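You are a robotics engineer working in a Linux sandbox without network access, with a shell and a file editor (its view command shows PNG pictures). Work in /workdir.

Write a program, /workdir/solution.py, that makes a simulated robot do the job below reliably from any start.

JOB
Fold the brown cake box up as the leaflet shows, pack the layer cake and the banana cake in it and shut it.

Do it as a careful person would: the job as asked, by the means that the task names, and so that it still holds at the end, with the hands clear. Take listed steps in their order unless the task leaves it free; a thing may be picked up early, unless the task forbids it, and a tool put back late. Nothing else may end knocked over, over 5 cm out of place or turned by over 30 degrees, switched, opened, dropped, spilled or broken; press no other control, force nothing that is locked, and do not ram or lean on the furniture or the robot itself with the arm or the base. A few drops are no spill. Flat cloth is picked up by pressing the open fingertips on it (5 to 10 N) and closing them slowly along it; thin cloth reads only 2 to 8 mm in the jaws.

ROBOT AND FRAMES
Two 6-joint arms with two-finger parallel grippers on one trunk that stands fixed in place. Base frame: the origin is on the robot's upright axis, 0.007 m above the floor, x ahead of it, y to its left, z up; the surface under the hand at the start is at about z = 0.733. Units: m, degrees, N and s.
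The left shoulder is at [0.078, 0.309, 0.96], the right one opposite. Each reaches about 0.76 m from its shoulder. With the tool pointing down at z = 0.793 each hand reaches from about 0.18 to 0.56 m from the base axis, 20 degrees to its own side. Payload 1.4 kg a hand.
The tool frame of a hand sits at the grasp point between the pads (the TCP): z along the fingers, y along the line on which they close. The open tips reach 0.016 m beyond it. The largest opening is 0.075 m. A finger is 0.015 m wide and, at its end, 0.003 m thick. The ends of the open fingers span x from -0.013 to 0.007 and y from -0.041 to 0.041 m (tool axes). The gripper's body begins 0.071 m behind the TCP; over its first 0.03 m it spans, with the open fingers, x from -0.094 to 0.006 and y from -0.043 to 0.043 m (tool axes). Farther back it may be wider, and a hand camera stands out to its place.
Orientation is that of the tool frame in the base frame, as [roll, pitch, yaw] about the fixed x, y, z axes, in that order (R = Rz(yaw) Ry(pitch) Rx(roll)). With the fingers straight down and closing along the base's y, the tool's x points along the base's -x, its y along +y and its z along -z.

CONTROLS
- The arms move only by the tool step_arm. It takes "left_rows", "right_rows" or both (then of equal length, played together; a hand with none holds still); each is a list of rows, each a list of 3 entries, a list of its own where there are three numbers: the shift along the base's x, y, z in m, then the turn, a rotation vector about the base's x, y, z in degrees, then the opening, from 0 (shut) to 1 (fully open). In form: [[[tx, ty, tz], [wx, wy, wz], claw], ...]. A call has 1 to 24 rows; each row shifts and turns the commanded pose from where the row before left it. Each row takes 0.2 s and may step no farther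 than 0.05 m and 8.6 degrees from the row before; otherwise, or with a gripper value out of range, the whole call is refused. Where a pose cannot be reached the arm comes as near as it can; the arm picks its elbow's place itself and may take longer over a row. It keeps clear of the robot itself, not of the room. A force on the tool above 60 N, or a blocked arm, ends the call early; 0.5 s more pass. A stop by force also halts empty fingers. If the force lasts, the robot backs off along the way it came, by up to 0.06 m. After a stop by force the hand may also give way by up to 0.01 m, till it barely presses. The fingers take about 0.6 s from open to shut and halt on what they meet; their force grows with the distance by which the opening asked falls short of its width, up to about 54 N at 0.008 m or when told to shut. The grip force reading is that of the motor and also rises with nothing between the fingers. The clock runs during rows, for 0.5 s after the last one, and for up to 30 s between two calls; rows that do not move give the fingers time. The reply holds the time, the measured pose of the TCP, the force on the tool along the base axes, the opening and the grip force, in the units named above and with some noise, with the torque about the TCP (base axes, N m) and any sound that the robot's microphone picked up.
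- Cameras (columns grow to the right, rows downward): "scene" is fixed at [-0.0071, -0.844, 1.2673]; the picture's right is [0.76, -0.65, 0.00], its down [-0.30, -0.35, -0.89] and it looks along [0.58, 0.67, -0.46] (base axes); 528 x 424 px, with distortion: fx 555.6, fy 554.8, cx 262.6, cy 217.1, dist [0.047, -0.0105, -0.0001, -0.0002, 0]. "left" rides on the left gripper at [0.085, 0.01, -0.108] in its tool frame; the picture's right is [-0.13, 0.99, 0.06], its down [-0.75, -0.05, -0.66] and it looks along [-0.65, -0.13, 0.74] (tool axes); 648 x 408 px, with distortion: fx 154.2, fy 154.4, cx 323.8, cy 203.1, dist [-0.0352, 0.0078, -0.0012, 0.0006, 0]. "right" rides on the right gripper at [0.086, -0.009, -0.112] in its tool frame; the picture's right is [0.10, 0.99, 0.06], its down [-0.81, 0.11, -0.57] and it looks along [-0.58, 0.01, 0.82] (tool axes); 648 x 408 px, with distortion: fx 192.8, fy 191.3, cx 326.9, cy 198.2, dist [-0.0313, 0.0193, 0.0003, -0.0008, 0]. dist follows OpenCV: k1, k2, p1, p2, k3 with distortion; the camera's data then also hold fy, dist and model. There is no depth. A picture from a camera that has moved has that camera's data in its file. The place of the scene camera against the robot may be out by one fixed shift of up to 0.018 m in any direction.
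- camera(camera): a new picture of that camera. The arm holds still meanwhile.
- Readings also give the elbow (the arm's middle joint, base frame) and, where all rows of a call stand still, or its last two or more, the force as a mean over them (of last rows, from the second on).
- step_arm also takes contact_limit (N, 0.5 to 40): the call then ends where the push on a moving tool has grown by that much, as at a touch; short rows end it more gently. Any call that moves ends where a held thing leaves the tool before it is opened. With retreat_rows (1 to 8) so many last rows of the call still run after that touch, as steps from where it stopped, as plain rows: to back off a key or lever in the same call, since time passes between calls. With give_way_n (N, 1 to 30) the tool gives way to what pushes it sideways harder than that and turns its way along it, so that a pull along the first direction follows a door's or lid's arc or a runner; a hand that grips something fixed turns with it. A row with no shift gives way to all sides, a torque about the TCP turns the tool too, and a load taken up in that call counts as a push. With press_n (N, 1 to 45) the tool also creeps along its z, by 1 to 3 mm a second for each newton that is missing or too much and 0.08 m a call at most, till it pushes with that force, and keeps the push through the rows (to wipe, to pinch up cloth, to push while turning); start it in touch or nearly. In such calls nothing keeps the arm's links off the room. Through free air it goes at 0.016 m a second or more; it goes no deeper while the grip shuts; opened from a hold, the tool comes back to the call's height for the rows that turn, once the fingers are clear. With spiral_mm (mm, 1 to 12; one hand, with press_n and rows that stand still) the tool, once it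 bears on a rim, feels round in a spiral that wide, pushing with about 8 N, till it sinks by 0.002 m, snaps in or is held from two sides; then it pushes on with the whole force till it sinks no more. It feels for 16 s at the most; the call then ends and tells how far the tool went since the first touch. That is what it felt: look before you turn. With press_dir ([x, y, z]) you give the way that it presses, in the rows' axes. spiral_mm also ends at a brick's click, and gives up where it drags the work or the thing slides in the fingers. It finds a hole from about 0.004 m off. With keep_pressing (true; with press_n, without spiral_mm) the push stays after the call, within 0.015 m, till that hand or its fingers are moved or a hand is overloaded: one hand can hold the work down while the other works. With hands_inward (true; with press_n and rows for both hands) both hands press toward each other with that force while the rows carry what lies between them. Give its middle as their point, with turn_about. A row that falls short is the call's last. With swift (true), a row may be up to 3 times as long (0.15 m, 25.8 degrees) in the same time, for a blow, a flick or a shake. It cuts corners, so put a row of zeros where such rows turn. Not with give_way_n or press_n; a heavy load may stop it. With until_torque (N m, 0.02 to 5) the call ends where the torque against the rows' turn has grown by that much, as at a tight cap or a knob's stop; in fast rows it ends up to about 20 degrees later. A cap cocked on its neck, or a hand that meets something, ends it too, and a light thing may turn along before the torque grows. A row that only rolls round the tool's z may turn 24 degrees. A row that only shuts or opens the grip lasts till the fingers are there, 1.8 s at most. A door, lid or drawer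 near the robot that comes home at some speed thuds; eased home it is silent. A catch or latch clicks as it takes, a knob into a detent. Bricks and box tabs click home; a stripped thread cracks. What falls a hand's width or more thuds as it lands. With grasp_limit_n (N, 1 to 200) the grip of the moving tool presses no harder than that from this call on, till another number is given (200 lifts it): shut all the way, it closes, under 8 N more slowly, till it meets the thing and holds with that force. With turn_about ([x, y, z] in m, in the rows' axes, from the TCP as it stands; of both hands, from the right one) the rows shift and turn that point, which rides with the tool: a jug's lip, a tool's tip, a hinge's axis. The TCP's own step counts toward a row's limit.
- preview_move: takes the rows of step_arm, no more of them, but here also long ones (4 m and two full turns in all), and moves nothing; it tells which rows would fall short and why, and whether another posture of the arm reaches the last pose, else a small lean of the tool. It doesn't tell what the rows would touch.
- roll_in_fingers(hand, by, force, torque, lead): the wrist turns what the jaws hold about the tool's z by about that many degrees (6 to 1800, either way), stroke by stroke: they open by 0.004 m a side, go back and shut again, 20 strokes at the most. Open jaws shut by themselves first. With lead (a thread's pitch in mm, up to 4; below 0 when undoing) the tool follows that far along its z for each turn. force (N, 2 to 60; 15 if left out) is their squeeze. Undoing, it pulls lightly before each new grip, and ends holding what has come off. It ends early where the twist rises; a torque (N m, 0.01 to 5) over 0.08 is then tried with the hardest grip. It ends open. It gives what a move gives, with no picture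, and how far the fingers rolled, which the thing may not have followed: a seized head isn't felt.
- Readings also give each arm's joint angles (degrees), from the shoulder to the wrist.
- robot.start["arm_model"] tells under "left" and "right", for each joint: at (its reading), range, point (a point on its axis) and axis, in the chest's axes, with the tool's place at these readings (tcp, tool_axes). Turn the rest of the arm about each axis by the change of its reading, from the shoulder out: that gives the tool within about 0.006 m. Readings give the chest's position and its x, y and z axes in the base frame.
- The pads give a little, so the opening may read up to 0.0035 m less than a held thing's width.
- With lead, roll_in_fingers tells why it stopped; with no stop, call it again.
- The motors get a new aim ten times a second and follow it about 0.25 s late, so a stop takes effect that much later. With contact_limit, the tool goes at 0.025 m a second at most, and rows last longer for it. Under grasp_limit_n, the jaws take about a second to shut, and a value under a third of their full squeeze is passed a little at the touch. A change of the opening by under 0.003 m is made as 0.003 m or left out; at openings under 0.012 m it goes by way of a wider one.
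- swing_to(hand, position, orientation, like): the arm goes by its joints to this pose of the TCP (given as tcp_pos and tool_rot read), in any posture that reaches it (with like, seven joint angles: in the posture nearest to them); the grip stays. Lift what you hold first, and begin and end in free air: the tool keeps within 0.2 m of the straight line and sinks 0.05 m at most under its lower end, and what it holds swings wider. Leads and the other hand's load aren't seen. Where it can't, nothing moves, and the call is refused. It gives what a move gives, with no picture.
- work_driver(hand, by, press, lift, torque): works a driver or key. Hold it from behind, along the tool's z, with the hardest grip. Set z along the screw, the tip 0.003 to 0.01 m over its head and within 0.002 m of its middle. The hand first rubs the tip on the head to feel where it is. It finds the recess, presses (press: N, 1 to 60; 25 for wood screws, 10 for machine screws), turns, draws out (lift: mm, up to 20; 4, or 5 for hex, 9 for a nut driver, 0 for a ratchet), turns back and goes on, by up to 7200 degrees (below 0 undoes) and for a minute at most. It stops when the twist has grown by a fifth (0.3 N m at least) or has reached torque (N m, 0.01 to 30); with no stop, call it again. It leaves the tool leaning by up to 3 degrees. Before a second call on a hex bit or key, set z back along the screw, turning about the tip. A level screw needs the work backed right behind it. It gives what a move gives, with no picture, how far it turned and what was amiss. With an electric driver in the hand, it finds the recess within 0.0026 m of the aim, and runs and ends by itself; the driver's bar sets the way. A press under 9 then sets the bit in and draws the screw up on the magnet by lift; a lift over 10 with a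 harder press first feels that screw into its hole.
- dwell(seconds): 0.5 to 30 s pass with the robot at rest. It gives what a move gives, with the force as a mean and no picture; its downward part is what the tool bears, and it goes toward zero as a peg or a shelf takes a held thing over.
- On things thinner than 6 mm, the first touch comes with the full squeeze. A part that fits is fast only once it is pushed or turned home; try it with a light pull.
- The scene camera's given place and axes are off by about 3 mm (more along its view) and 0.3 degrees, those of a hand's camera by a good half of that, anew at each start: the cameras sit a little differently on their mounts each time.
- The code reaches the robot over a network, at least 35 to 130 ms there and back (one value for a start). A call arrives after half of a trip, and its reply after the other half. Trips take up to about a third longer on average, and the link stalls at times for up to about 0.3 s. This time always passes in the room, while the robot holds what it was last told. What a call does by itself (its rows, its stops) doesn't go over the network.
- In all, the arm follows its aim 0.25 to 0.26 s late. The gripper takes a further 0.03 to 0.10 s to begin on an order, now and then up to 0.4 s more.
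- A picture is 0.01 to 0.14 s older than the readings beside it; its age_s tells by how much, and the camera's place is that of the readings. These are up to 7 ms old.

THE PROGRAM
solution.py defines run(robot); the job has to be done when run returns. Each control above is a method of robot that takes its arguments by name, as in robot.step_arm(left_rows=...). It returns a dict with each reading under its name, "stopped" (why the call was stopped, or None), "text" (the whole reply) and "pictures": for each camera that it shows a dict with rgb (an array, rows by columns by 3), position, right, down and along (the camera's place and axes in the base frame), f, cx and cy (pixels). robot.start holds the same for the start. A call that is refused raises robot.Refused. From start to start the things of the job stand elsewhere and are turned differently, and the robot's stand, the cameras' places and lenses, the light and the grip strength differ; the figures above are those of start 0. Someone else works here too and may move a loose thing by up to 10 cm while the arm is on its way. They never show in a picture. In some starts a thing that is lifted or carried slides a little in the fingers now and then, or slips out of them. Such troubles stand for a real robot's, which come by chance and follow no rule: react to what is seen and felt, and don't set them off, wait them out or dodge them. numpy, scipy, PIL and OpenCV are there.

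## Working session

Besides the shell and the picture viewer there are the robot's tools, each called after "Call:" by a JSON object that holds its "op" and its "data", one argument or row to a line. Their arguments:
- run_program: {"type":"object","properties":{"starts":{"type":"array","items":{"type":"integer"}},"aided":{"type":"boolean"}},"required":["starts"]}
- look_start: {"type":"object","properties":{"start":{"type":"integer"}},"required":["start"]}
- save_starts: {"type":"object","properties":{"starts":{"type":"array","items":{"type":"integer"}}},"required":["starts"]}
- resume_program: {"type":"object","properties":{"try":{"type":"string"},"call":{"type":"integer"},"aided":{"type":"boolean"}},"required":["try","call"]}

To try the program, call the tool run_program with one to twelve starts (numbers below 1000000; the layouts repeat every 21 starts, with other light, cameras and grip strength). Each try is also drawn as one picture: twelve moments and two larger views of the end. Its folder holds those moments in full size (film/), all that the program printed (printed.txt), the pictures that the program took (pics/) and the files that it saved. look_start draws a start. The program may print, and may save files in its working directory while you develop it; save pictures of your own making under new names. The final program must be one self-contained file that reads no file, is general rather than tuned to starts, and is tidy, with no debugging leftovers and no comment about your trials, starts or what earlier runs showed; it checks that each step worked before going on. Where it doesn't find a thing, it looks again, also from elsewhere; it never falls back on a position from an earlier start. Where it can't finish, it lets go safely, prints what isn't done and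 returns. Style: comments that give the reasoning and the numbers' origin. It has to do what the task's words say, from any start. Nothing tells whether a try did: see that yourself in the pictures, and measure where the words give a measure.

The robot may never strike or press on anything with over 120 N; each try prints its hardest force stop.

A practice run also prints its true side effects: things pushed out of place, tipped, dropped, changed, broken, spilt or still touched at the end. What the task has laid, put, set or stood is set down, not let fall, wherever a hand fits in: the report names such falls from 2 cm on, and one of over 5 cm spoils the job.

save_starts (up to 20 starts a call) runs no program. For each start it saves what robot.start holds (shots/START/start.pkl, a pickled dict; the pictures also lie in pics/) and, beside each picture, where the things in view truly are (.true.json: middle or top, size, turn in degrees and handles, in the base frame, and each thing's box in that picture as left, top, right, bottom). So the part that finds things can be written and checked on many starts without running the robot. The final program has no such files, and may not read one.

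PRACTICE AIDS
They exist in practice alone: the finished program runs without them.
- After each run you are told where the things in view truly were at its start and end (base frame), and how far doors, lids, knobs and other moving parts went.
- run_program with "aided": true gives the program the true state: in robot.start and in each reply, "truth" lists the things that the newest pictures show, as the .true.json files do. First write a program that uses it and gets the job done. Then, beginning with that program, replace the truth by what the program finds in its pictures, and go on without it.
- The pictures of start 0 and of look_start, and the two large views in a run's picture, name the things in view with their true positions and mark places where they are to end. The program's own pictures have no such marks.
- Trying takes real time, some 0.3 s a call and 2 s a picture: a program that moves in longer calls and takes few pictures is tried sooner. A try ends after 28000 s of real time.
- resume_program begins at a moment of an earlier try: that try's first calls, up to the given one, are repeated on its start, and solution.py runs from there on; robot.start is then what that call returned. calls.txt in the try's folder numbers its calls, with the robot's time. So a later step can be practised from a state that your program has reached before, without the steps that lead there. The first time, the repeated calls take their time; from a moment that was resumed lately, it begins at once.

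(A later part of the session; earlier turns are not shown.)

```bash
cd /workdir/dev; cat rig.py y.py x.py
```

```text
STIFF = np.array([80.0, 80, 80, 10, 10, 10])
FLEX = 0.15
TIP = np.array([0, 0, 0.016])
JAWS = 0.075


def aim(z, y):
    """Tool axes with the fingers along z, closing as nearly along y as that allows."""
    z = unit(z)
    y = unit(np.asarray(y, float) - np.dot(y, z) * z)
    return np.column_stack([np.cross(y, z), y, z])


def placed(R, point, at=TIP):
    """The tool pose that puts the tool's point `at` on `point`."""
    return pose(R, np.asarray(point, float) - R @ at)


class Rig:
    def __init__(self, robot):
        self.robot, self.belief = robot, Belief()
        self.reply = robot.start
        self.command = {h: read_pose(h, robot.start) for h in SIDE}
        self.goal, self.ordered = dict(self.command), dict(self.command)
        self.unsure = set()
        self.push = {h: np.zeros(3) for h in SIDE}
        self.contact = {h: TIP for h in SIDE}
        self.trim = {h: np.zeros(6) for h in SIDE}
        self.gap = {h: JAWS for h in SIDE}

    def q(self, hand):
        return joints(hand, self.reply)

    def levers(self, hand, q):
        """How far the point of contact moves for a radian of each joint."""
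        M, points, axes = chain(hand, q)
        return np.cross(axes, apply(M, self.contact[hand]) - points)

    def tool(self, hand):
        q = self.q(hand)
        flex = -FLEX * np.degrees(self.levers(hand, q) @ self.push[hand] / STIFF)
        return self.belief.correction(hand, q, slack=flex) @ read_pose(hand, self.reply)

    def miss(self, hand):
        return apply(self.goal[hand], self.contact[hand]) - apply(self.tool(hand), self.contact[hand])

    def needed(self, hand, limit, gain=0.8):
        """The push that would bring a loaded fingertip to its goal."""
        J = self.levers(hand, self.q(hand))
        push = self.push[hand] + gain * np.linalg.solve(J.T @ (J / STIFF[:, None]) + 0.0007 * np.eye(3), self.miss(hand))
        return push * min(1, limit / (np.linalg.norm(push) + 1e-9))

    def view(self, name):
        return View(name, self.robot.camera(camera=name)["pictures"][name], {h: self.q(h) for h in SIDE})

    def joints_for(self, hand, T):
        q, room = solve(hand, T)
        for _ in range(2):
            q, room = solve(hand, inv(self.belief.correction(hand, q)) @ T)
        return q, room

    def order(self, hand, T, push):
        q, room = self.joints_for(hand, T)
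        if room < (-4 if MOCK else -8): raise RuntimeError('MARGIN %s %s' % (hand, np.round(q)))
        return chain(hand, np.clip(q + self.trim[hand] + np.degrees(self.levers(hand, q) @ push / STIFF), LOW + 0.5, HIGH - 0.5))[0]

    def move(self, hand, path=None, gap=None, push=None, speed=0.15, **options):
        return self.moves({hand: (path, gap, push)}, speed, **options)

    def moves(self, plans, speed=0.15, **options):
        """Each hand goes through its poses, openings and pushes; the hands keep in step, pose by pose."""
        legs = max(len(p) if isinstance(p, list) else 1 for plan in plans.values() for p in plan)
        def spread(value, now):
            return value if isinstance(value, list) else [now if value is None else value] * legs
        plans = {h: list(zip(spread(T, self.goal[h]), spread(g, self.gap[h]), spread(f, self.push[h]))) for h, (T, g, f) in plans.items()}
        steps = []
        for leg in range(legs):
            n = 1
            for h in plans:
                A, T = self.goal[h], plans[h][leg][0]
                n = max(n, np.linalg.norm((T - A)[:3, 3]) / (0.2 * speed), np.linalg.norm(rotvec(T[:3, :3] @ A[:3, :3].T)) / min(7.5, 80 * speed),
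                        np.linalg.norm(plans[h][leg][2] - self.push[h]) / 2.5)
            for t in np.linspace(0, 1, int(np.ceil(n)) + 1)[1:]:
                steps.append({})
                for h in plans:
                    T, gap, push = plans[h][leg]
                    steps[-1][h] = (self.order(h, blend(self.goal[h], T, t), self.push[h] + (push - self.push[h]) * t), self.gap[h] + (gap - self.gap[h]) * t)
            for h in plans:
                self.goal[h], self.gap[h], self.push[h] = plans[h][leg]
        return self.play(steps, options)

    def play(self, steps, options):
        """Sends orders as rows. The robot forgets both hands' orders when it stops early, so the rest is then sent anew."""
        troubles = 0
        while steps:
            rows, owner = {h: [] for h in steps[0]}, []
            for i, step in enumerate(steps):
                change = {h: ((M - self.command[h])[:3, 3], rotvec(M[:3, :3] @ self.command[h][:3, :3].T)) for h, (M, _) in step.items()}
                k = 1 + int(max(max(np.linalg.norm(shift) / 0.049, np.linalg.norm(turn) / 8.5) for shift, turn in change.values()))
                if len(owner) + k > 24:
                    break
                owner += [i] * k
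                for h, (shift, turn) in change.items():
                    rows[h] += [[(shift / k).tolist(), (turn / k).tolist(), float(np.clip(step[h][1] / JAWS, 0, 1))]] * k
                    self.command[h] = self.ordered[h] = step[h][0]
            self.reply = r = self.robot.step_arm(**{h + "_rows": rows[h] for h in rows}, **options)
            extra = [l for l in r['text'].split('\n') if not l.startswith(('left_', 'right_', 'chest', 'time_s', 'stops so')) and 'joints allow' not in l]
            if extra: OUT.append('LEFT' if 'left the tool' in extra[0] and len(extra) == 1 else str(extra))
            done = owner[-1] + 1
            if r["stopped"]:
                troubles += "left the tool" not in r["stopped"]
                if troubles > 1 or not ("left the tool" in r["stopped"] or "force on" in r["stopped"]): raise RuntimeError('anomaly')
                self.command = {h: read_pose(h, r) for h in SIDE}
                done = owner[min(int(re.search(r"row (\d+)", r["stopped"])[1]), len(owner)) - 1]
                steps = [{h: (self.ordered[h], self.gap[h]) for h in SIDE} | step for step in steps]
            for h, metres, degrees in re.findall(r"(left|right) hand out of reach.*short by ([\d.]+) m and ([\d.]+) deg", r["text"]):
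                M = read_pose(h, r)
                self.command[h] = pose((M if float(degrees) > 1 else self.command[h])[:3, :3], (M if float(metres) > 0.008 else self.command[h])[:3, 3])
                self.unsure.add(h)
                if 'would meet' in r['text']: raise RuntimeError('meet')
            steps = steps[done:]
        return self.reply

    def travel(self, hand, T, gap=None, height=None):
        """Goes up, across by the joints (so the wrist turns the way that its stops allow) and down."""
        A, B = self.goal[hand].copy(), T.copy()
        for M in (A, B):
            M[2, 3] = max(M[2, 3], self.belief.box()[2, 3] + (height or 0.1))
        if hand in self.unsure:
            self.move(hand, A)
            self.command[hand] = read_pose(hand, self.reply)
            self.unsure.discard(hand)
        a, b = (self.joints_for(hand, M)[0] for M in (A, B))
        way = []
        for t in np.linspace(0, 1, int(np.abs(b - a).max() / 20) + 2):
            way.append(chain(hand, solve(hand, A)[0] * (1 - t) + solve(hand, B)[0] * t)[0])
            way[-1][2, 3] = max(way[-1][2, 3], min(A[2, 3], B[2, 3]))
        return self.move(hand, way + [T], [self.gap[hand]] + [self.gap[hand] if gap is None else gap] * len(way), speed=0.2)

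    def settle(self, hand, within=0.0008, rounds=4):
        """Trims the order till the hand, in free air, is where it should be."""
        for _ in range(rounds):
            miss = apply(self.tool(hand), TIP) - apply(self.goal[hand], TIP)
            if np.linalg.norm(miss) < within:
                break
            self.trim[hand] = np.clip(self.trim[hand] + self.joints_for(hand, self.goal[hand])[0] - solve(hand, read_pose(hand, self.reply))[0], -2.5, 2.5)
            self.move(hand)

def flip_for(rig, h, make):
    return max((1, -1), key=lambda s: min(rig.joints_for(h, T)[1] for T in make(s)))
def fold(rig, h, name, along, L, final=152, strokes=2, rock=28, to=None):
    sync(rig); out = OUT; C = crease(rig, name, along)
    keys = [name] + (['inner'] if name == 'top' else [])
    def log(t): out.append('%s:%s(w%.0f,%.0fN)' % (t, '/'.join('%.0f' % tnow(k) for k in keys), rig.reply[h + '_grip_width'] * 1000, rig.reply[h + '_grip_force']))
    s = flip_for(rig, h, lambda s: [C @ placed(aim([sind(t), 0, -cosd(t)], [s, 0, 0]), Z3) for t in (0, 30)])
    def T(th, o, z, at): return crease(rig, name, along) @ placed(aim([sind(th), 0, -cosd(th)], [s, 0, 0]), mm(o, 0, z), at)
    outer = lambda g, up=0: mm(0, s * g / 2, 16 - up); inner = lambda g: mm(0, -s * g / 2, 16)
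    G = min(75, L + 22)
    rig.travel(h, T(-2.3, L + 3, 60, outer(G)), G / 1000); rig.move(h, T(-2.3, L + 3, 6, outer(G)), speed=0.08); rig.settle(h); rig.view(h)
    for k in range(strokes):
        rig.contact[h] = inner(G - 25)
        rig.move(h, [T(-2.3, L + 3, 0, outer(G))] * 2, push=[Z3, -25 * EZ]); rig.contact[h] = inner(G - 7)
        rig.move(h, T(-2.3, L + 7 - G, 3, inner(G - 6)), 0, grasp_limit_n=10); 
        g = max(rig.reply[h + '_grip_width'] * 1000, L)
        if rig.reply[h + '_grip_width'] < 0.03 and not MOCK: break
        rig.move(h, [T(th, L - g, 3, inner(g)) for th in np.linspace(0, rock, 6)[1:]]); log('rock')
        rig.gap[h] = max(rig.reply[h + '_grip_width'], 0.04)
        w = rig.gap[h] * 1000
        rig.move(h, [T(rock, L - g, 3, inner(w)), T(rock, L - g, 3, inner(w + 5)), T(rock, L - g + 4, 5, inner(75)), T(0, L + 8, 6, outer(75))], [w / 1000 + 0.003, w / 1000 + 0.006, 0.075, 0.075], [-20 * EZ, -12 * EZ, Z3, Z3], grasp_limit_n=200)
        rig.contact[h] = TIP; log('free'); sync(rig); rig.move(h, T(-2.3, L + 3, 5, outer(G)), G / 1000); rig.settle(h, 0.0015)
    p0 = max(sum(tnow(k) for k in keys), 15); H = L * sind(p0) - 3; fork = lambda phi: H / np.tan(np.radians(phi)) + 3 / sind(phi)
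    rig.move(h, T(0, L * cosd(p0) + 1, 3, outer(L + 6)), (L + 6) / 1000, -6 * EZ)
    part = np.linspace(p0, 90, 12)
    rig.move(h, [T(0, L * cosd(p) + 1.5 * sind(p), L * sind(p), outer(fork(p), H)) for p in part], [fork(p) / 1000 for p in part], [-(7 - p / 20) * EZ for p in part], speed=0.06); log('fork'); rig.move(h, gap=0); log('shut')
    sync(rig); z = apply(inv(rig.B) @ rig.tool(h), TIP)[2] * 1000; out.append('z%.0f' % z)
    up = lambda th: T(th, -z * sind(th), z * cosd(th), TIP)
    rig.move(h, [up(t) for t in np.linspace(0, rock, 4)]); rig.reply = rig.robot.dwell(seconds=3); log('over')
    if not final: return s
    rig.move(h, up(0)); rig.move(h, T(0, 0, z, inner(40)), 0.04, Z3); log('rest'); sync(rig)
    if to:
        carry(rig, h, *to, v=along); rig.travel(h, T(0, -43, 20, inner(75)), 0.075, 0.07)
    d, r = 43, 21
    rig.contact[h] = inner(50)
    rig.move(h, [T(0, -d, 20, inner(75)), T(0, -d, 8, inner(75))], 0.075); rig.settle(h); sync(rig); rig.move(h, [T(0, -d, 3, inner(75))] * 2, 0.075, [Z3, -22 * EZ])
    rig.move(h, [T(0, -d, 3, inner(g)) for g in (68, 61, 54, 47)], [g / 1000 for g in (68, 61, 54, 47)]); log('up')
    def at(phi):
        e = np.array([d + r * cosd(phi) + 1.5 * sind(phi), r * sind(phi) - 1.5 * cosd(phi) - 1.5]); g = np.linalg.norm(e)
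        return T(np.degrees(np.arctan2(e[1], e[0])), -d, 3, inner(g)), g / 1000
    rig.contact[h] = inner(30)
    P = [(T(t, -d, 3, inner(d * cosd(t) + 2)), (d * cosd(t) + 2) / 1000) for t in (7, 14, 21)] + [at(p) for p in np.linspace(120, final, 4)]
    rig.move(h, [p[0] for p in P], [p[1] for p in P]); log('fold'); P.append(at(final + (0 if MOCK else np.clip(final - tnow(name), -10, 20)))); rig.contact[h] = TIP; rig.move(h, *P[-1], -(40 if 'side' in name else 25) * EZ); rig.reply = rig.robot.dwell(seconds=8); log('held')
    rig.move(h, [p[0] for p in P[::-1]] + [T(0, -d, 3, inner(60))] * 2, [p[1] for p in P[::-1]] + [0.06] * 2, [-22 * EZ] * 9 + [Z3]); rig.contact[h] = TIP
    rig.move(h, T(0, -d, 80, inner(60))); log('rest'); note(name, tstate())
def carry(rig, h, x, y, yaw, v=-50):
    sync(rig); b = rig.belief.x[rig.belief.BOX]; B1 = pose(rot(EZ, yaw), mm(x, y, b[2])); up = pose(None, mm(0, 0, 60))
    G = lambda s: placed(aim([0, 0, -1], [s, 0, 0]), mm(-91.4, v, 14))
    G = G(flip_for(rig, h, lambda s: [rig.B @ G(s), B1 @ G(s)]))
    rig.travel(h, rig.B @ G, 0.07, 0.08); rig.move(h, gap=0); G = pose(None, mm(0, 0, 3)) @ G
    rig.move(h, [blend(rig.B, B1, t) @ G for t in (0.25, 0.5, 0.75, 1)], speed=0.08); rig.settle(h, 0.002); rig.move(h, gap=0.07); rig.move(h, up @ B1 @ G)
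    rig.want = (x, y, yaw); sync(rig); note('carry', np.round(rig.belief.x[rig.belief.BOX][[0, 1, 5]], 1))
def ear(rig, h, name, final=135, a0=15):
    sync(rig); su, sv = (-1 if 'near' in name else 1), (1 if 'front' in name else -1); out = []
    def T(a, z, s):
        d = np.array([-su * sind(a), sv * cosd(a), 0])
        return rig.B @ placed(aim(-EZ, s * np.cross(d, EZ)), mm(su * 91.4, sv * 78.3, z) + 0.047 * d)
    s = flip_for(rig, h, lambda s: [T(15, 32, s), T(80, 32, s), T(final, 32, s)])
    rig.travel(h, T(a0, 32, s), 0.065); rig.view(h); rig.move(h, gap=0)
    rig.move(h, [T(a, 32, s) for a in np.linspace(a0, final, 18)], push=-3 * EZ); rig.reply = rig.robot.dwell(seconds=6); a = tnow(name); f = tstate()
    rig.move(h, [T(a, 32, s) for a in np.linspace(final, 90, 8)], push=Z3); rig.move(h, gap=0.025); rig.move(h, T(88, 80, s)); note(name, 'at', a, tstate())

D = np.diag([-1., 1, -1])
def hold(rig, h, u, v, F=15):
    R = aim([0.2, -0.6 * SIDE[h], -1], [-SIDE[h] * -1, 0, 0]); sync(rig)
    rig.travel(h, rig.B @ placed(R, mm(u, v, 20)), 0); rig.move(h, [rig.B @ placed(R, mm(u, v, 5))] * 2, push=[Z3, -F * EZ])
def away(rig, h):
    rig.move(h, push=Z3); rig.travel(h, pose(D, [0.33, 0.33 * SIDE[h], 0.9]))

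def tbox():
    th = REC.truth(); b = th['brown cake box']; yaw = b['yaw'] + 180
    yaw = (yaw + 180) % 360 - 180
    pts = [(np.array(th[k]['pivot']) - b['centre'], a) for k, a in (('left side', 0), ('front wall', 90), ('right side', 180), ('back wall', 270)) if k in th]
    d = [((np.degrees(np.arctan2(p[1], p[0])) - a - yaw + 180) % 360 - 180) for p, a in pts]
    return np.r_[np.array(b['centre']) * 1000, 0, 0, yaw + np.sum(d) / (len(d) + 1)]
def mm(*p): return np.array(p, float) / 1000
def say(rig, h, s, pt=TIP, B=None):
    B = rig.B if B is None else B
    note(s, h[0], 'goal', np.round(apply(inv(B) @ rig.goal[h], pt) * 1000).astype(int), 'is', np.round(apply(inv(B) @ rig.tool(h), pt) * 1000, 1),
         'w', round(rig.reply[h + '_grip_width'] * 1000, 1), tstate())
def calibrate(robot):
    rig = Rig(robot); bel = rig.belief; RIG.append(rig)
    bel.x[bel.BOX] = tbox()
    q = {h: rig.q(h) for h in SIDE}
    for n in ('scene', 'right', 'left'):
        bel.update([View(n, robot.start['pictures'][n], q)])
    D = np.diag([-1., 1, -1]); res = []
    for h in ('left', 'right'):
        rig.goal[h] = home = rig.tool(h)
    rig.move('right', pose(D, [0.3, -0.42, 0.92]))
    for h in ('left', 'right'):
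        b = bel.box()[:3, 3] + [0, 0.1 if h == 'left' else -0.08, 0]
        az = np.degrees(np.arctan2(*(b - foot(h))[1::-1]))
        for yaw, pitch, roll, z, back in [(0, -10, 0, .15, .06), (60, -5, 25, .08, .04), (50, -25, -25, .12, .05), (-60, -5, -25, .09, .04), (-50, -25, 25, .07, .08), (0, 15, 0, .08, .1)]:
            R = rot(EZ, az) @ rot(EY, pitch) @ rot(EX, roll) @ rot(EZ, yaw) @ D
            T = pose(R, b + [0, 0, z] - back * rot(EZ, az)[:, 0])
            for _ in range(40):
                qq, m = rig.joints_for(h, T)
                if m > 6 and qq[2] > 50: break
                T[:3, 3] -= 0.01 * rot(EZ, az)[:, 0]
            rig.move(h, T, speed=0.2)
            res.append('%d/%d' % bel.update([rig.view(h)]))
        rig.move(h, pose(D, [0.33, 0.2 * SIDE[h], 0.9]))
    note(' '.join(res)); note('box', np.round(bel.x[bel.BOX], 1), 'true', np.round(tbox(), 1))
    rig.B = bel.box()
    return rig
def seq(rig, h, label, moves, pt, key):
    out = []
    for kw in moves:
        rig.move(h, **kw); p = apply(inv(rig.B) @ rig.tool(h), pt) * 1000; th = REC.truth()
        out.append('(%.1f %.0f %.1f)%s' % (*p, '%.0f' % th[key]['now'] if key in th else '?'))
    note(label, ' '.join(out), tstate())

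TK = {'near side':'right side','far side':'left side','near front ear':'right front ear','far front ear':'left front ear','near back ear':'right back ear','far back ear':'left back ear',
      'front':'front wall','top':'wall top','inner':'inner wall','back':'back wall','lid':'lid','near wing':'right lid wing','far wing':'left lid wing','flap':'lid flap'}
Z3 = np.zeros(3)
sind = lambda a: np.sin(np.radians(a)); cosd = lambda a: np.cos(np.radians(a))
def tnow(k):
    for cam in ('right', 'scene', 'left', None):
        th = REC.truth()
        if TK[k] in th: return th[TK[k]]['now']
        if cam and not MOCK: REC.camera(camera=cam)
    return -99
def sync(rig):
    if 'brown cake box' not in REC.truth(): rig.view('scene')
    if not hasattr(rig, 'off'): rig.off = rig.belief.x[rig.belief.BOX] - tbox()
    rig.belief.x[rig.belief.BOX] = tbox() + rig.off
    if MOCK and hasattr(rig, 'want'): rig.belief.x[rig.belief.BOX][[0, 1, 5]] = rig.want
    rig.B = rig.belief.box()
MOCK = False
def drag(rig, h, x, y, yaw, rounds=3):
    out = []
    for i in range(rounds):
        sync(rig); b = rig.belief.x[rig.belief.BOX]; out.append(str(np.round(b[[0, 1, 5]], 1)))
        if np.hypot(b[0] - x, b[1] - y) < 6 and abs(b[5] - yaw) < 3: break
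        G = placed(aim([0, 0, -1], [0, 1, 0]), mm(0, -62, 2)); up = pose(None, mm(0, 0, 30))
        B1 = pose(rot(EZ, yaw), mm(x, y, b[2]))
        rig.move(h, up @ rig.B @ G, 0.075); rig.move(h, [rig.B @ G] * 2, push=[Z3, -3 * EZ], speed=0.06)
        d = (B1 @ G - rig.B @ G)[:3, 3]
        rig.move(h, pose(None, 0.008 * unit(d)) @ B1 @ G, speed=0.06)
        rig.move(h, up @ B1 @ G, push=Z3); rig.want = (x, y, yaw)
    note('drag', *out)
def crease(rig, name, along):
    """Frame on a flat-lying crease: x outward, z up."""
    _, at, axis, _ = PANELS[name]
    return rig.B @ pose(np.column_stack([np.cross(EZ, axis), -axis, EZ]), at + np.abs(axis) * along / 1000)
def lift(rig, h, name, along, L, s, rock=26):
    sync(rig); C = crease(rig, name, along); out = []
    keys = [name] + (['inner'] if name == 'top' else [])
    def log(t): out.append('%s:%s(w%.0f,%.0fN)' % (t, '/'.join('%.0f' % tnow(k) for k in keys), rig.reply[h + '_grip_width'] * 1000, rig.reply[h + '_grip_force']))
    def T(th, o, z, at): return C @ placed(aim([sind(th), 0, -cosd(th)], [s, 0, 0]), mm(o, 0, z), at)
    outer = lambda g, up=0: mm(0, s * g / 2, 16 - up); inner = lambda g: mm(0, -s * g / 2, 16)
    G = min(75, L + 22)
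    rig.move(h, T(-2.3, L + 3, 70, outer(G)), G / 1000); rig.move(h, T(-2.3, L + 3, 6, outer(G)), speed=0.08); rig.settle(h); rig.view(h)
    rig.contact[h] = inner(G - 25)
    rig.move(h, [T(-2.3, L + 3, 0, outer(G))] * 2, push=[Z3, -25 * EZ]); rig.contact[h] = inner(G - 7)
    rig.move(h, T(-2.3, L + 7 - G, 3, inner(G - 6)), 0, grasp_limit_n=12); log('shut')
    g = max(rig.reply[h + '_grip_width'] * 1000, L)
    rig.move(h, [T(th, L - g, 3, inner(g)) for th in np.linspace(0, rock, 6)[1:]]); log('rock')
    rig.gap[h] = max(rig.reply[h + '_grip_width'], 0.05)
    rig.move(h, push=-3 * EZ, gap=rig.gap[h] + 0.001, grasp_limit_n=200); rig.contact[h] = TIP
    rig.move(h, T(0, L + 5, 6, outer(75)), 0.075, Z3); log('free')
    rig.move(h, T(0, L + 5, 70, outer(75))); note(name, *out); sync(rig)
```

```bash
cd /workdir/dev; cat e11.py e9.py e12.py e14.py
```

```text
def hold_base(rig, v=-20):
    sync(rig); RH = aim([0.2, 0.8, -1], [-1, 0, 0])
    rig.travel('right', rig.B @ placed(RH, mm(0, v, 20)), 0); rig.move('right', [rig.B @ placed(RH, mm(0, v, 5))] * 2, push=[Z3, -22 * EZ]); rig.view('right')
def front(rig):
    h = 'left'; U = -15; L = 58.7; G = 75; rock = 28
    def log(t): OUT.append('%s:%.0f/%.0f/%.0f(w%.0f,%.0fN)' % (t, tnow('front'), tnow('top'), tnow('inner'), rig.reply[h + '_grip_width'] * 1000, rig.reply[h + '_grip_force']))
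    def fb(): OUT.append('m%.0f,%.0f,%.0f p%.0f,%.0f,%.0f' % (*rig.miss(h) * 1000, *rig.push[h]))
    C = crease(rig, 'top', U); s = flip_for(rig, h, lambda s: [C @ placed(aim([sind(t), 0, -cosd(t)], [s, 0, 0]), Z3) for t in (0, 30)])
    def T(th, o, z, at): return C @ placed(aim([sind(th), 0, -cosd(th)], [s, 0, 0]), mm(o, 0, z), at)
    outer = lambda g, up=0: mm(0, s * g / 2, 16 - up); inner = lambda g: mm(0, -s * g / 2, 16)
    rig.travel(h, T(-2.3, L + 3, 60, outer(G)), G / 1000); rig.move(h, T(-2.3, L + 3, 6, outer(G)), speed=0.08); rig.settle(h); rig.view(h)
    for k in range(4):
        rig.contact[h] = inner(G - 25)
        rig.move(h, [T(-2.3, L + 3, 0, outer(G))] * 2, push=[Z3, -25 * EZ]); rig.contact[h] = inner(G - 7)
        rig.move(h, T(-2.3, L + 7 - G, 3, inner(G - 6)), 0, grasp_limit_n=10)
        g = max(rig.reply[h + '_grip_width'] * 1000, L)
        rig.move(h, [T(th, L - g, 3, inner(g)) for th in np.linspace(0, rock, 6)[1:]]); rig.reply = rig.robot.dwell(seconds=4); log('rock')
        rig.gap[h] = max(rig.reply[h + '_grip_width'], 0.04); w = rig.gap[h] * 1000
        rig.move(h, [T(rock, L - g, 3, inner(w)), T(rock, L - g, 3, inner(w + 5)), T(rock, L - g + 4, 5, inner(75)), T(rock, L - g + 10, 45, inner(75))], [w / 1000 + 0.003, w / 1000 + 0.006, 0.075, 0.075], [-20 * EZ, -12 * EZ, Z3, Z3], grasp_limit_n=200)
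        rig.contact[h] = TIP; log('free')
        t0 = tnow('top') + tnow('inner')
        if t0 > 10 or MOCK: break
        rig.move(h, [T(-2.3, L + 5, 45, outer(G)), T(-2.3, L + 3, 5, outer(G))]); rig.settle(h, 0.0015)
    note(tstate()); sync(rig); t0 = max(t0, 8)
    F = lambda a, tot, r: apply(panel_frames(dict(front=a, top=tot / 2, inner=tot / 2))['inner'], mm(0, 141.3 + r, -1.5))[1:] * 1000
    def A(t, v, z, g): return rig.B @ placed(aim([0, -sind(t), -cosd(t)], [0, s, 0]), mm(U / 2, v, z), inner(g))
    def B(t, v, z, g): return rig.B @ placed(aim([0, -sind(t), -cosd(t)], [0, s, 0]), mm(U / 2, v, z), outer(g))
    rig.move(h, [A(0, 190, 70, 0), A(58, 212, 30, 0), A(58, 200, 4, 0)], 0); rig.settle(h)
    rig.move(h, [A(58, 198, 1, 0), A(58, 183, 1, 0)], push=-1.5 * EZ, speed=0.05); log('in'); fb()
    for a, r, t, g in [(5, 40, 56, 0), (12, 37, 52, 0), (20, 35, 48, 0), (30, 33, 42, 0), (40, 32, 36, 0), (50, 32, 32, 40), (60, 32, 32, 75), (70, 32, 32, 75), (80, 32, 32, 75), (88, 32, 32, 75), (90, 32, 32, 75)]:
        push = rig.needed(h, 14); rig.contact[h] = inner(g)
        rig.move(h, A(t, *F(a, t0 + (85 - t0) * a / 90, r), g), g / 1000, push, speed=0.06); log('a%d' % a); fb()
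    rig.view('scene'); rig.view('right'); rig.reply = rig.robot.dwell(seconds=1); note(tstate())
    for tot in (90, 105, 120, 135, 150, 160, 170, 180):
        e = F(90, tot, 32); z = min(28, e[1]); g = np.hypot(83 - e[0], e[1] - z); push = rig.needed(h, 14); rig.contact[h] = outer(g)
        rig.move(h, B(np.degrees(np.arcsin((e[1] - z) / g)), 83, z, g), g / 1000, push, speed=0.04); log('r%d' % tot); fb()
        if tot in (135,): rig.view('scene'); rig.view('right'); note(tstate())
    rig.view('right'); rig.reply = rig.robot.dwell(seconds=3); note(tstate())
    rig.move(h, gap=0.006, push=rig.needed(h, 14)); log('pinch'); fb(); rig.move(h, gap=0.002, push=rig.needed(h, 14)); log('pinch'); fb(); rig.view('right')
    rig.move(h, gap=0.018, push=Z3); log('open'); rig.view('right'); rig.reply = rig.robot.dwell(seconds=1); note(tstate())
def roll(rig):
    h = 'left'; U = -15; s = int(np.sign(rig.goal[h][:3, 1] @ rig.B[:3, 1]))
    def log(t): OUT.append('%s:%.0f/%.0f/%.0f(w%.0f,%.0fN)' % (t, tnow('front'), tnow('top'), tnow('inner'), rig.reply[h + '_grip_width'] * 1000, rig.reply[h + '_grip_force']))
    def fb(): OUT.append('m%.0f,%.0f,%.0f p%.0f,%.0f,%.0f' % (*rig.miss(h) * 1000, *rig.push[h]))
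    outer = lambda g, up=0: mm(0, s * g / 2, 16 - up)
    F = lambda a, tot, r: apply(panel_frames(dict(front=a, top=tot / 2, inner=tot / 2))['inner'], mm(0, 141.3 + r, -1.5))[1:] * 1000
    def B(t, v, z, g): return rig.B @ placed(aim([0, -sind(t), -cosd(t)], [0, s, 0]), mm(U / 2, v, z), outer(g))
    rig.move('right', push=-10 * EZ)
    for tot, r in ((90, 33), (105, 35), (120, 38), (135, 42), (145, 46), (152, 47), (152, 47)):
        e = F(90, tot, r); z = min(28, e[1]); g = np.hypot(83 - e[0], e[1] - z); push = rig.needed(h, 14); rig.contact[h] = outer(g)
        rig.move(h, B(np.degrees(np.arcsin((e[1] - z) / g)), 83, z, g), g / 1000, push, speed=0.04); log('r%d' % tot); fb()
    note(tstate())
    rig.move(h, B(0, 83, 6, 26), 0.027, rig.needed(h, 14)); log('low'); fb()
    rig.move(h, B(0, 83, 6, 14), 0); log('pinch'); fb(); rig.reply = rig.robot.dwell(seconds=3); log('dwell'); note(tstate())
    rig.view('right'); rig.move(h, gap=0.04, push=Z3); log('open'); rig.view('right'); rig.reply = rig.robot.dwell(seconds=1); note(tstate())
    P = lambda s, z=55: rig.B @ placed(aim(-EZ, [s, 0, 0]), mm(U, 76, z)); s = flip_for(rig, h, lambda s: [P(s)]); rig.contact[h] = TIP
    rig.travel(h, P(s, 62), 0); rig.settle(h); rig.move(h, [P(s)] * 2, push=[Z3, -20 * EZ]); log('press'); fb(); rig.move(h, [P(s), P(s, 70)], push=Z3); log('off'); note(tstate())
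def shut(rig):
    h = 'right'; sync(rig)
    def log(t): OUT.append('%s:%.0f/%.0f/%s' % (t, tnow('back'), tnow('lid'), REC.truth().get('lid flap', {}).get('now', '')))
    def fb(): OUT.append('m%.0f,%.0f,%.0f p%.0f,%.0f,%.0f' % (*rig.miss(h) * 1000, *rig.push[h]))
    W = lambda s: rig.B @ placed(aim([0.35, 0, -1], [0, s, 0]), mm(-25, 78, 25)); W = W(flip_for(rig, 'left', lambda s: [W(s)]))
    rig.travel('left', W, 0.04); rig.settle('left', 0.002); rig.move('left', gap=0.007)
    Fr = lambda b, l, f: panel_frames(dict(back=b, lid=l, flap=f))
    G = lambda s: placed(aim([0.35, 1, 0], [0, 0, s]), mm(0, -287.2 - 22, 0))
    way = [(0, 0, 100), (7, 5, 100), (13, 9, 100), (21, 12, 100), (32, 14, 100)]
    s = flip_for(rig, h, lambda s: [rig.B @ Fr(*w)['flap'] @ G(s) for w in way]); P = [rig.B @ Fr(*w)['flap'] @ G(s) for w in way]
    rig.travel(h, P[0], 0.04); rig.move(h, gap=0); rig.move(h, P, speed=0.1); rig.reply = rig.robot.dwell(seconds=4); log('lift'); rig.view('scene')
    rig.move(h, P[3]); rig.move(h, gap=0.075); rig.move(h, P[3] @ pose(None, mm(0, 0, -20))); log('rest'); note(tstate())
    b0, l0 = (5, 5) if MOCK else (tnow('back'), tnow('lid')); sync(rig); assert b0 + l0 > 4
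    def T(b, l, r, t, off=0): return rig.B @ placed(aim([0.3, sind(t), -cosd(t)], [0, 1, 0]), apply(Fr(b, l, 0)['lid'], mm(0, -134.5 - r, -3 - off)))
    low = lambda v, z: rig.B @ placed(aim([0.3, sind(58), -cosd(58)], [0, 1, 0]), mm(0, v, z))
    rig.travel(h, low(-320, 25), 0, 0.17); rig.move(h, low(-305, 8)); rig.settle(h, 0.002); rig.move(h, low(-262, 8), speed=0.08); log('in')
    for b, l, t in [(14, 11, 58), (25, 18, 58), (42, 20, 58), (60, 20, 58), (80, 20, 55), (90, 22, 50), (90, 23, 50), (90, 45, 35), (90, 58, 25)]:
        rig.move(h, [T(b0 + (b - b0) * k, l0 + (l - l0) * k, 120, t) for k in (0.5, 1)], push=rig.needed(h, 6), speed=0.1); b0, l0 = b, l; log('go'); fb(); assert MOCK or tnow('back') + tnow('lid') > b + l - 20
        if l == 23:
            rig.reply = rig.robot.dwell(seconds=4); rig.view('scene'); rig.move('left', gap=0.035); up = pose(None, mm(0, 0, 42)) @ W
            rig.move('left', [up, pose(None, mm(0, 110, 0)) @ up]); rig.travel('left', rig.B @ placed(aim([0.2, -1, -1], [1, 0, 0]), mm(0, 100, 60)), 0, 0.06); note(tstate()); sync(rig)
    rig.view('scene'); rig.view('left'); rig.reply = rig.robot.dwell(seconds=1); note(tstate())
    for l in (66, 72, 76, 80, 85, 90, 90):
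        rig.move(h, T(90, l, 120, 20), push=rig.needed(h, 8), speed=0.05); log('l%d' % l); fb()
    rig.view('scene'); rig.view('left'); rig.reply = rig.robot.dwell(seconds=10); note(rig.reply.get('heard'), tstate())
    rig.move('left', push=Z3); rig.move('left', pose(None, mm(0, 40, 30)) @ rig.goal['left'])
    rig.move(h, T(90, 90, 120, 20, 100), push=Z3, speed=0.05); log('off'); rig.view('scene'); rig.reply = rig.robot.dwell(seconds=10); log('later'); note(tstate())
def main(robot):
    rig = resumed(robot); sync(rig)
    away(rig, 'right'); hold(rig, 'left', -20, 175)
    for n in ('far back ear', 'near back ear'): ear(rig, 'right', n, 154)
    hold(rig, 'right', 0, -200); rig.move('left', push=Z3)
    for n in ('far front ear', 'near front ear'): ear(rig, 'left', n, 149)
    away(rig, 'left'); rig.move('right', push=Z3); hold_base(rig); rig.reply = rig.robot.dwell(seconds=1); note(tstate())
    front(rig); roll(rig)
    away(rig, 'left'); rig.move('right', push=Z3)
    fold(rig, 'right', 'near wing', -228, 45.2, 154, strokes=2)
    fold(rig, 'right', 'far wing', -228, 45.2, 156, strokes=2)
    fold(rig, 'right', 'flap', 0, 45.8, 162)
    shut(rig)
def roll(rig):
    h = 'left'; U = -15; s = int(np.sign(rig.goal[h][:3, 1] @ rig.B[:3, 1]))
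    def log(t): OUT.append('%s:%.0f/%.0f/%.0f(w%.0f,%.0fN)' % (t, tnow('front'), tnow('top'), tnow('inner'), rig.reply[h + '_grip_width'] * 1000, rig.reply[h + '_grip_force']))
    def fb(): OUT.append('m%.0f,%.0f,%.0f p%.0f,%.0f,%.0f' % (*rig.miss(h) * 1000, *rig.push[h]))
    outer = lambda g, up=0: mm(0, s * g / 2, 16 - up)
    F = lambda a, tot, r: apply(panel_frames(dict(front=a, top=tot / 2, inner=tot / 2))['inner'], mm(0, 141.3 + r, -1.5))[1:] * 1000
    def B(t, v, z, g): return rig.B @ placed(aim([0, -sind(t), -cosd(t)], [0, s, 0]), mm(U / 2, v, z), outer(g))
    rig.move('right', push=-10 * EZ)
    for tot, r in ((90, 33), (105, 35), (120, 38), (135, 42), (145, 46), (152, 47), (152, 47)):
        e = F(90, tot, r); z = min(28, e[1]); g = np.hypot(83 - e[0], e[1] - z); push = rig.needed(h, 14); rig.contact[h] = outer(g)
        rig.move(h, B(np.degrees(np.arcsin((e[1] - z) / g)), 83, z, g), g / 1000, push, speed=0.04); log('r%d' % tot); fb()
    note(tstate())
    rig.move(h, B(0, 83, 6, 26), 0.027, rig.needed(h, 14)); log('low'); fb()
    rig.move(h, B(0, 83, 6, 14), 0); log('pinch'); fb(); rig.reply = rig.robot.dwell(seconds=3); log('dwell'); OUT.append(rig.reply['text'].split('\n')[-1][:60]); note(tstate())
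    rig.view('right'); rig.move(h, gap=0.04, push=Z3); log('open'); rig.view('right'); rig.reply = rig.robot.dwell(seconds=1); note(tstate())
def main(robot):
    rig = resumed(robot); sync(rig); roll(rig)
    if tnow('top') + tnow('inner') < 170 and not MOCK: return
    away(rig, 'left'); rig.move('right', push=Z3)
    carry(rig, 'right', 412, -60, 0, v=0)
    fold(rig, 'right', 'near wing', -228, 45.2, 150, strokes=2)
    fold(rig, 'right', 'far wing', -228, 45.2, 150, strokes=2)
    fold(rig, 'right', 'flap', 0, 45.8, 160)
def shut(rig):
    h = 'right'; sync(rig)
    def log(t): OUT.append('%s:%.0f/%.0f/%s' % (t, tnow('back'), tnow('lid'), REC.truth().get('lid flap', {}).get('now', '')))
    def fb(): OUT.append('m%.0f,%.0f,%.0f p%.0f,%.0f,%.0f' % (*rig.miss(h) * 1000, *rig.push[h]))
    W = lambda s: rig.B @ placed(aim([0.35, 0, -1], [0, s, 0]), mm(-25, 78, 25)); W = W(flip_for(rig, 'left', lambda s: [W(s)]))
    rig.travel('left', W, 0.04); rig.settle('left', 0.002); rig.move('left', gap=0.007)
    Fr = lambda b, l, f: panel_frames(dict(back=b, lid=l, flap=f))
    G = lambda s: placed(aim([0.35, 1, 0], [0, 0, s]), mm(0, -287.2 - 22, 0))
    way = [(0, 0, 100), (7, 5, 100), (13, 9, 100), (21, 12, 100), (32, 14, 100)]
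    s = flip_for(rig, h, lambda s: [rig.B @ Fr(*w)['flap'] @ G(s) for w in way]); P = [rig.B @ Fr(*w)['flap'] @ G(s) for w in way]
    rig.travel(h, P[0], 0.04); rig.move(h, gap=0); rig.move(h, P, speed=0.1); rig.reply = rig.robot.dwell(seconds=4); log('lift'); rig.view('scene')
    rig.move(h, P[3]); rig.move(h, gap=0.075); rig.move(h, P[3] @ pose(None, mm(0, 0, -20))); log('rest'); note(tstate())
    b0, l0 = (5, 5) if MOCK else (tnow('back'), tnow('lid')); sync(rig); assert b0 + l0 > 4
    def T(b, l, r, t, off=0): return rig.B @ placed(aim([0.3, sind(t), -cosd(t)], [0, 1, 0]), apply(Fr(b, l, 0)['lid'], mm(0, -134.5 - r, -3 - off)))
    low = lambda v, z: rig.B @ placed(aim([0.3, sind(58), -cosd(58)], [0, 1, 0]), mm(0, v, z))
    rig.travel(h, low(-320, 25), 0, 0.17); rig.move(h, low(-305, 8)); rig.settle(h, 0.002); rig.move(h, low(-262, 8), speed=0.08); log('in')
    for b, l, t in [(14, 11, 58), (25, 18, 58), (42, 20, 58), (60, 20, 58), (80, 20, 55), (90, 22, 50), (90, 23, 50), (90, 45, 35), (90, 58, 25)]:
        rig.move(h, [T(b0 + (b - b0) * k, l0 + (l - l0) * k, 120, t) for k in (0.5, 1)], push=rig.needed(h, 6), speed=0.1); b0, l0 = b, l; log('go'); fb(); assert MOCK or tnow('back') + tnow('lid') > b + l - 20
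        if l == 23:
            rig.reply = rig.robot.dwell(seconds=4); rig.view('scene'); rig.move('left', gap=0.035); up = pose(None, mm(0, 0, 42)) @ W
            rig.move('left', [up, pose(None, mm(0, 110, 0)) @ up]); rig.travel('left', rig.B @ placed(aim([0.2, -1, -1], [1, 0, 0]), mm(0, 100, 60)), 0, 0.06); note(tstate()); sync(rig)
    rig.view('scene'); rig.view('left'); rig.reply = rig.robot.dwell(seconds=1); note(tstate())
    for l in (66, 72, 76, 80, 85, 90, 90):
        rig.move(h, T(90, l, 120, 20), push=rig.needed(h, 8), speed=0.05); log('l%d' % l); fb()
    rig.view('scene'); rig.view('left'); rig.reply = rig.robot.dwell(seconds=10); note(rig.reply.get('heard'), tstate())
    rig.move('left', push=Z3); rig.move('left', pose(None, mm(0, 40, 30)) @ rig.goal['left'])
    rig.move(h, T(90, 90, 120, 20, 100), push=Z3, speed=0.05); log('off'); rig.view('scene'); rig.reply = rig.robot.dwell(seconds=10); log('later'); note(tstate())
def main(robot):
    rig = resumed(robot); sync(rig); h = 'left'
    def log(t): OUT.append('%s:%.0f/%.0f/%.0f' % (t, tnow('front'), tnow('top'), tnow('inner')))
    for N, F in ((20, 35), (12, 35), (6, 25)):
        rig.move(h, gap=0, push=-F * EZ, grasp_limit_n=N); log('seat'); OUT.append('w%.1f %.0fN' % (rig.reply['left_grip_width'] * 1000, rig.reply['left_grip_force'])); OUT.append(rig.miss(h))
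    rig.move(h, push=Z3); log('eased'); rig.move(h, gap=0.04, grasp_limit_n=200); log('open'); note(tstate())
    assert MOCK or tnow('top') > 78
    rig.move('right', push=Z3); rig.move('right', pose(None, mm(0, -60, 90)) @ rig.goal['right']); away(rig, 'right')
    away(rig, 'left')
    fold(rig, 'right', 'near wing', -228, 45.2, 154, strokes=2)
    fold(rig, 'right', 'far wing', -228, 45.2, 156, strokes=2)
    fold(rig, 'right', 'flap', 0, 45.8, 162)
    shut(rig)
def tcake(rig, n):
    for cam in ('scene', 'left', None):
        th = REC.truth()
        if n in th: break
        if cam: REC.camera(camera=cam)
    t = th[n]; return pose(rot(EZ, t['yaw']), np.array(t['centre']) + rig.off[:3] / 1000), t
def pack(rig, n, v):
    h = 'left'; sync(rig); K, t = tcake(rig, n); best = None
    for roll in range(-40, 41, 5):
        for pitch in range(-30, 31, 5):
            for s in (1, -1):
                for turn in (0, 180):
                    G = pose(rot(EY, pitch) @ aim(-EZ, s * EY), mm(0, 0, 6)); A = K @ pose(rot(EX, roll)) @ G; B = rig.B @ pose(rot(EZ, turn), mm(0, v, 1.5 + t['size'][2] * 500)) @ G
                    if min(rig.joints_for(h, T)[1] for T in (A, B)) > 5 and rig.joints_for(h, A)[0][2] > 35 and (best is None or 3 * abs(roll) + abs(pitch) < best[0]): best = (3 * abs(roll) + abs(pitch), A, B, roll, pitch)
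    _, A, B, roll, pitch = best; up = lambda z: pose(None, mm(0, 0, z))
    def log(s): t = tcake(rig, n)[1]; OUT.append('%s w%.1f %.1fN %s t%s y%s' % (s, rig.reply['left_grip_width'] * 1000, rig.reply['left_grip_force'], t['centre'], t['tilt'], t['yaw']))
    rig.travel(h, up(40) @ A, 0.075); rig.view(h); rig.move(h, A, speed=0.08); rig.settle(h, 0.002); rig.move(h, gap=0, grasp_limit_n=3); log('grip %d %d' % (roll, pitch))
    rig.move(h, up(80) @ A, speed=0.08); log('up'); rig.view(h); rig.travel(h, up(50) @ B); rig.settle(h, 0.002); log('over'); rig.view(h); rig.move(h, B, speed=0.05); log('down')
    rig.move(h, gap=0.058, grasp_limit_n=200); rig.move(h, up(70) @ B); log('off'); rig.view(h); note(tstate())
def shut(rig):
    h = 'right'; sync(rig); r = 140
    def log(t): OUT.append('%s:%.0f/%.0f/%s' % (t, tnow('back'), tnow('lid'), REC.truth().get('lid flap', {}).get('now', '')))
    def fb(): OUT.append('m%.0f,%.0f,%.0f p%.0f,%.0f,%.0f' % (*rig.miss(h) * 1000, *rig.push[h]))
    W = lambda s: rig.B @ placed(aim([0.35, 0, -1], [0, s, 0]), mm(-25, 78, 32)); W = W(flip_for(rig, 'left', lambda s: [W(s)]))
    rig.travel('left', W, 0.03); rig.settle('left', 0.002); rig.move('left', gap=0.007)
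    Fr = lambda b, l, f: panel_frames(dict(back=b, lid=l, flap=f))
    G = lambda s: placed(aim([0.35, 1, 0], [0, 0, s]), mm(0, -287.2 - 22, 0))
    way = [(0, 0, 100), (7, 5, 100), (12, 10, 100), (18, 17, 100), (25, 21, 100)]
    s = flip_for(rig, h, lambda s: [rig.B @ Fr(*w)['flap'] @ G(s) for w in way]); P = [rig.B @ Fr(*w)['flap'] @ G(s) for w in way]
    rig.travel(h, P[0], 0.04); rig.move(h, gap=0); rig.move(h, P, speed=0.1); rig.reply = rig.robot.dwell(seconds=4); log('lift')
    rig.move(h, P[3]); rig.move(h, gap=0.075); rig.move(h, P[3] @ pose(None, mm(0, 0, -20))); log('rest'); note(tstate())
    b0, l0 = (5, 5) if MOCK else (tnow('back'), tnow('lid')); sync(rig); assert b0 + l0 > 3
    def T(b, l, r, t, off=0): return rig.B @ placed(aim([0.3, sind(t), -cosd(t)], [0, 1, 0]), apply(Fr(b, l, 0)['lid'], mm(0, -134.5 - r, -3 - off)))
    low = lambda v, z: rig.B @ placed(aim([0.3, sind(58), -cosd(58)], [0, 1, 0]), mm(0, v, z))
    rig.travel(h, low(-320, 25), 0, 0.17); rig.move(h, low(-305, 6)); rig.settle(h, 0.002); rig.move(h, low(-268, 6), speed=0.08); log('in')
    for b, l, t in [(14, 11, 58), (25, 18, 58), (42, 15, 58), (60, 12, 58), (80, 12, 55), (90, 20, 50), (90, 35, 45), (90, 48, 40), (90, 60, 35)]:
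        rig.move(h, [T(b0 + (b - b0) * k, l0 + (l - l0) * k, r - 5, t) for k in (0.5, 1)], push=rig.needed(h, 6), speed=0.1); b0, l0 = b, l; log('go'); fb(); assert MOCK or tnow('back') + tnow('lid') > b + l - 20
        if l == 20:
            rig.reply = rig.robot.dwell(seconds=4); note(tstate()); rig.move('left', gap=0.03); up = pose(None, mm(0, 0, 35)) @ W; rig.move('left', up)
            rig.move('left', pose(None, mm(0, 110, 0)) @ up); rig.travel('left', rig.B @ placed(aim([0.2, -1, -0.6], [1, 0, 0]), mm(0, 110, 80)), 0, 0.06); note(tstate()); sync(rig)
    rig.view('scene'); rig.view('left'); rig.reply = rig.robot.dwell(seconds=1); note(tstate()); sync(rig)
    for l in (66, 72, 76, 80, 85, 90, 90):
        rig.move(h, T(90, l, r - 5, 30), push=rig.needed(h, 6), speed=0.05); log('l%d' % l); fb()
    rig.view('scene'); rig.view('left'); rig.reply = rig.robot.dwell(seconds=10); note(rig.reply.get('heard'), tstate())
    rig.move('left', pose(None, mm(0, 40, 30)) @ rig.goal['left'])
    rig.move(h, T(90, 90, 120, 20, 100), push=Z3, speed=0.05); log('off'); rig.view('scene'); rig.reply = rig.robot.dwell(seconds=10); log('later'); note(tstate())
def main(robot):
    rig = resumed(robot); rig.trim['left'] *= 0; shut(rig)
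```

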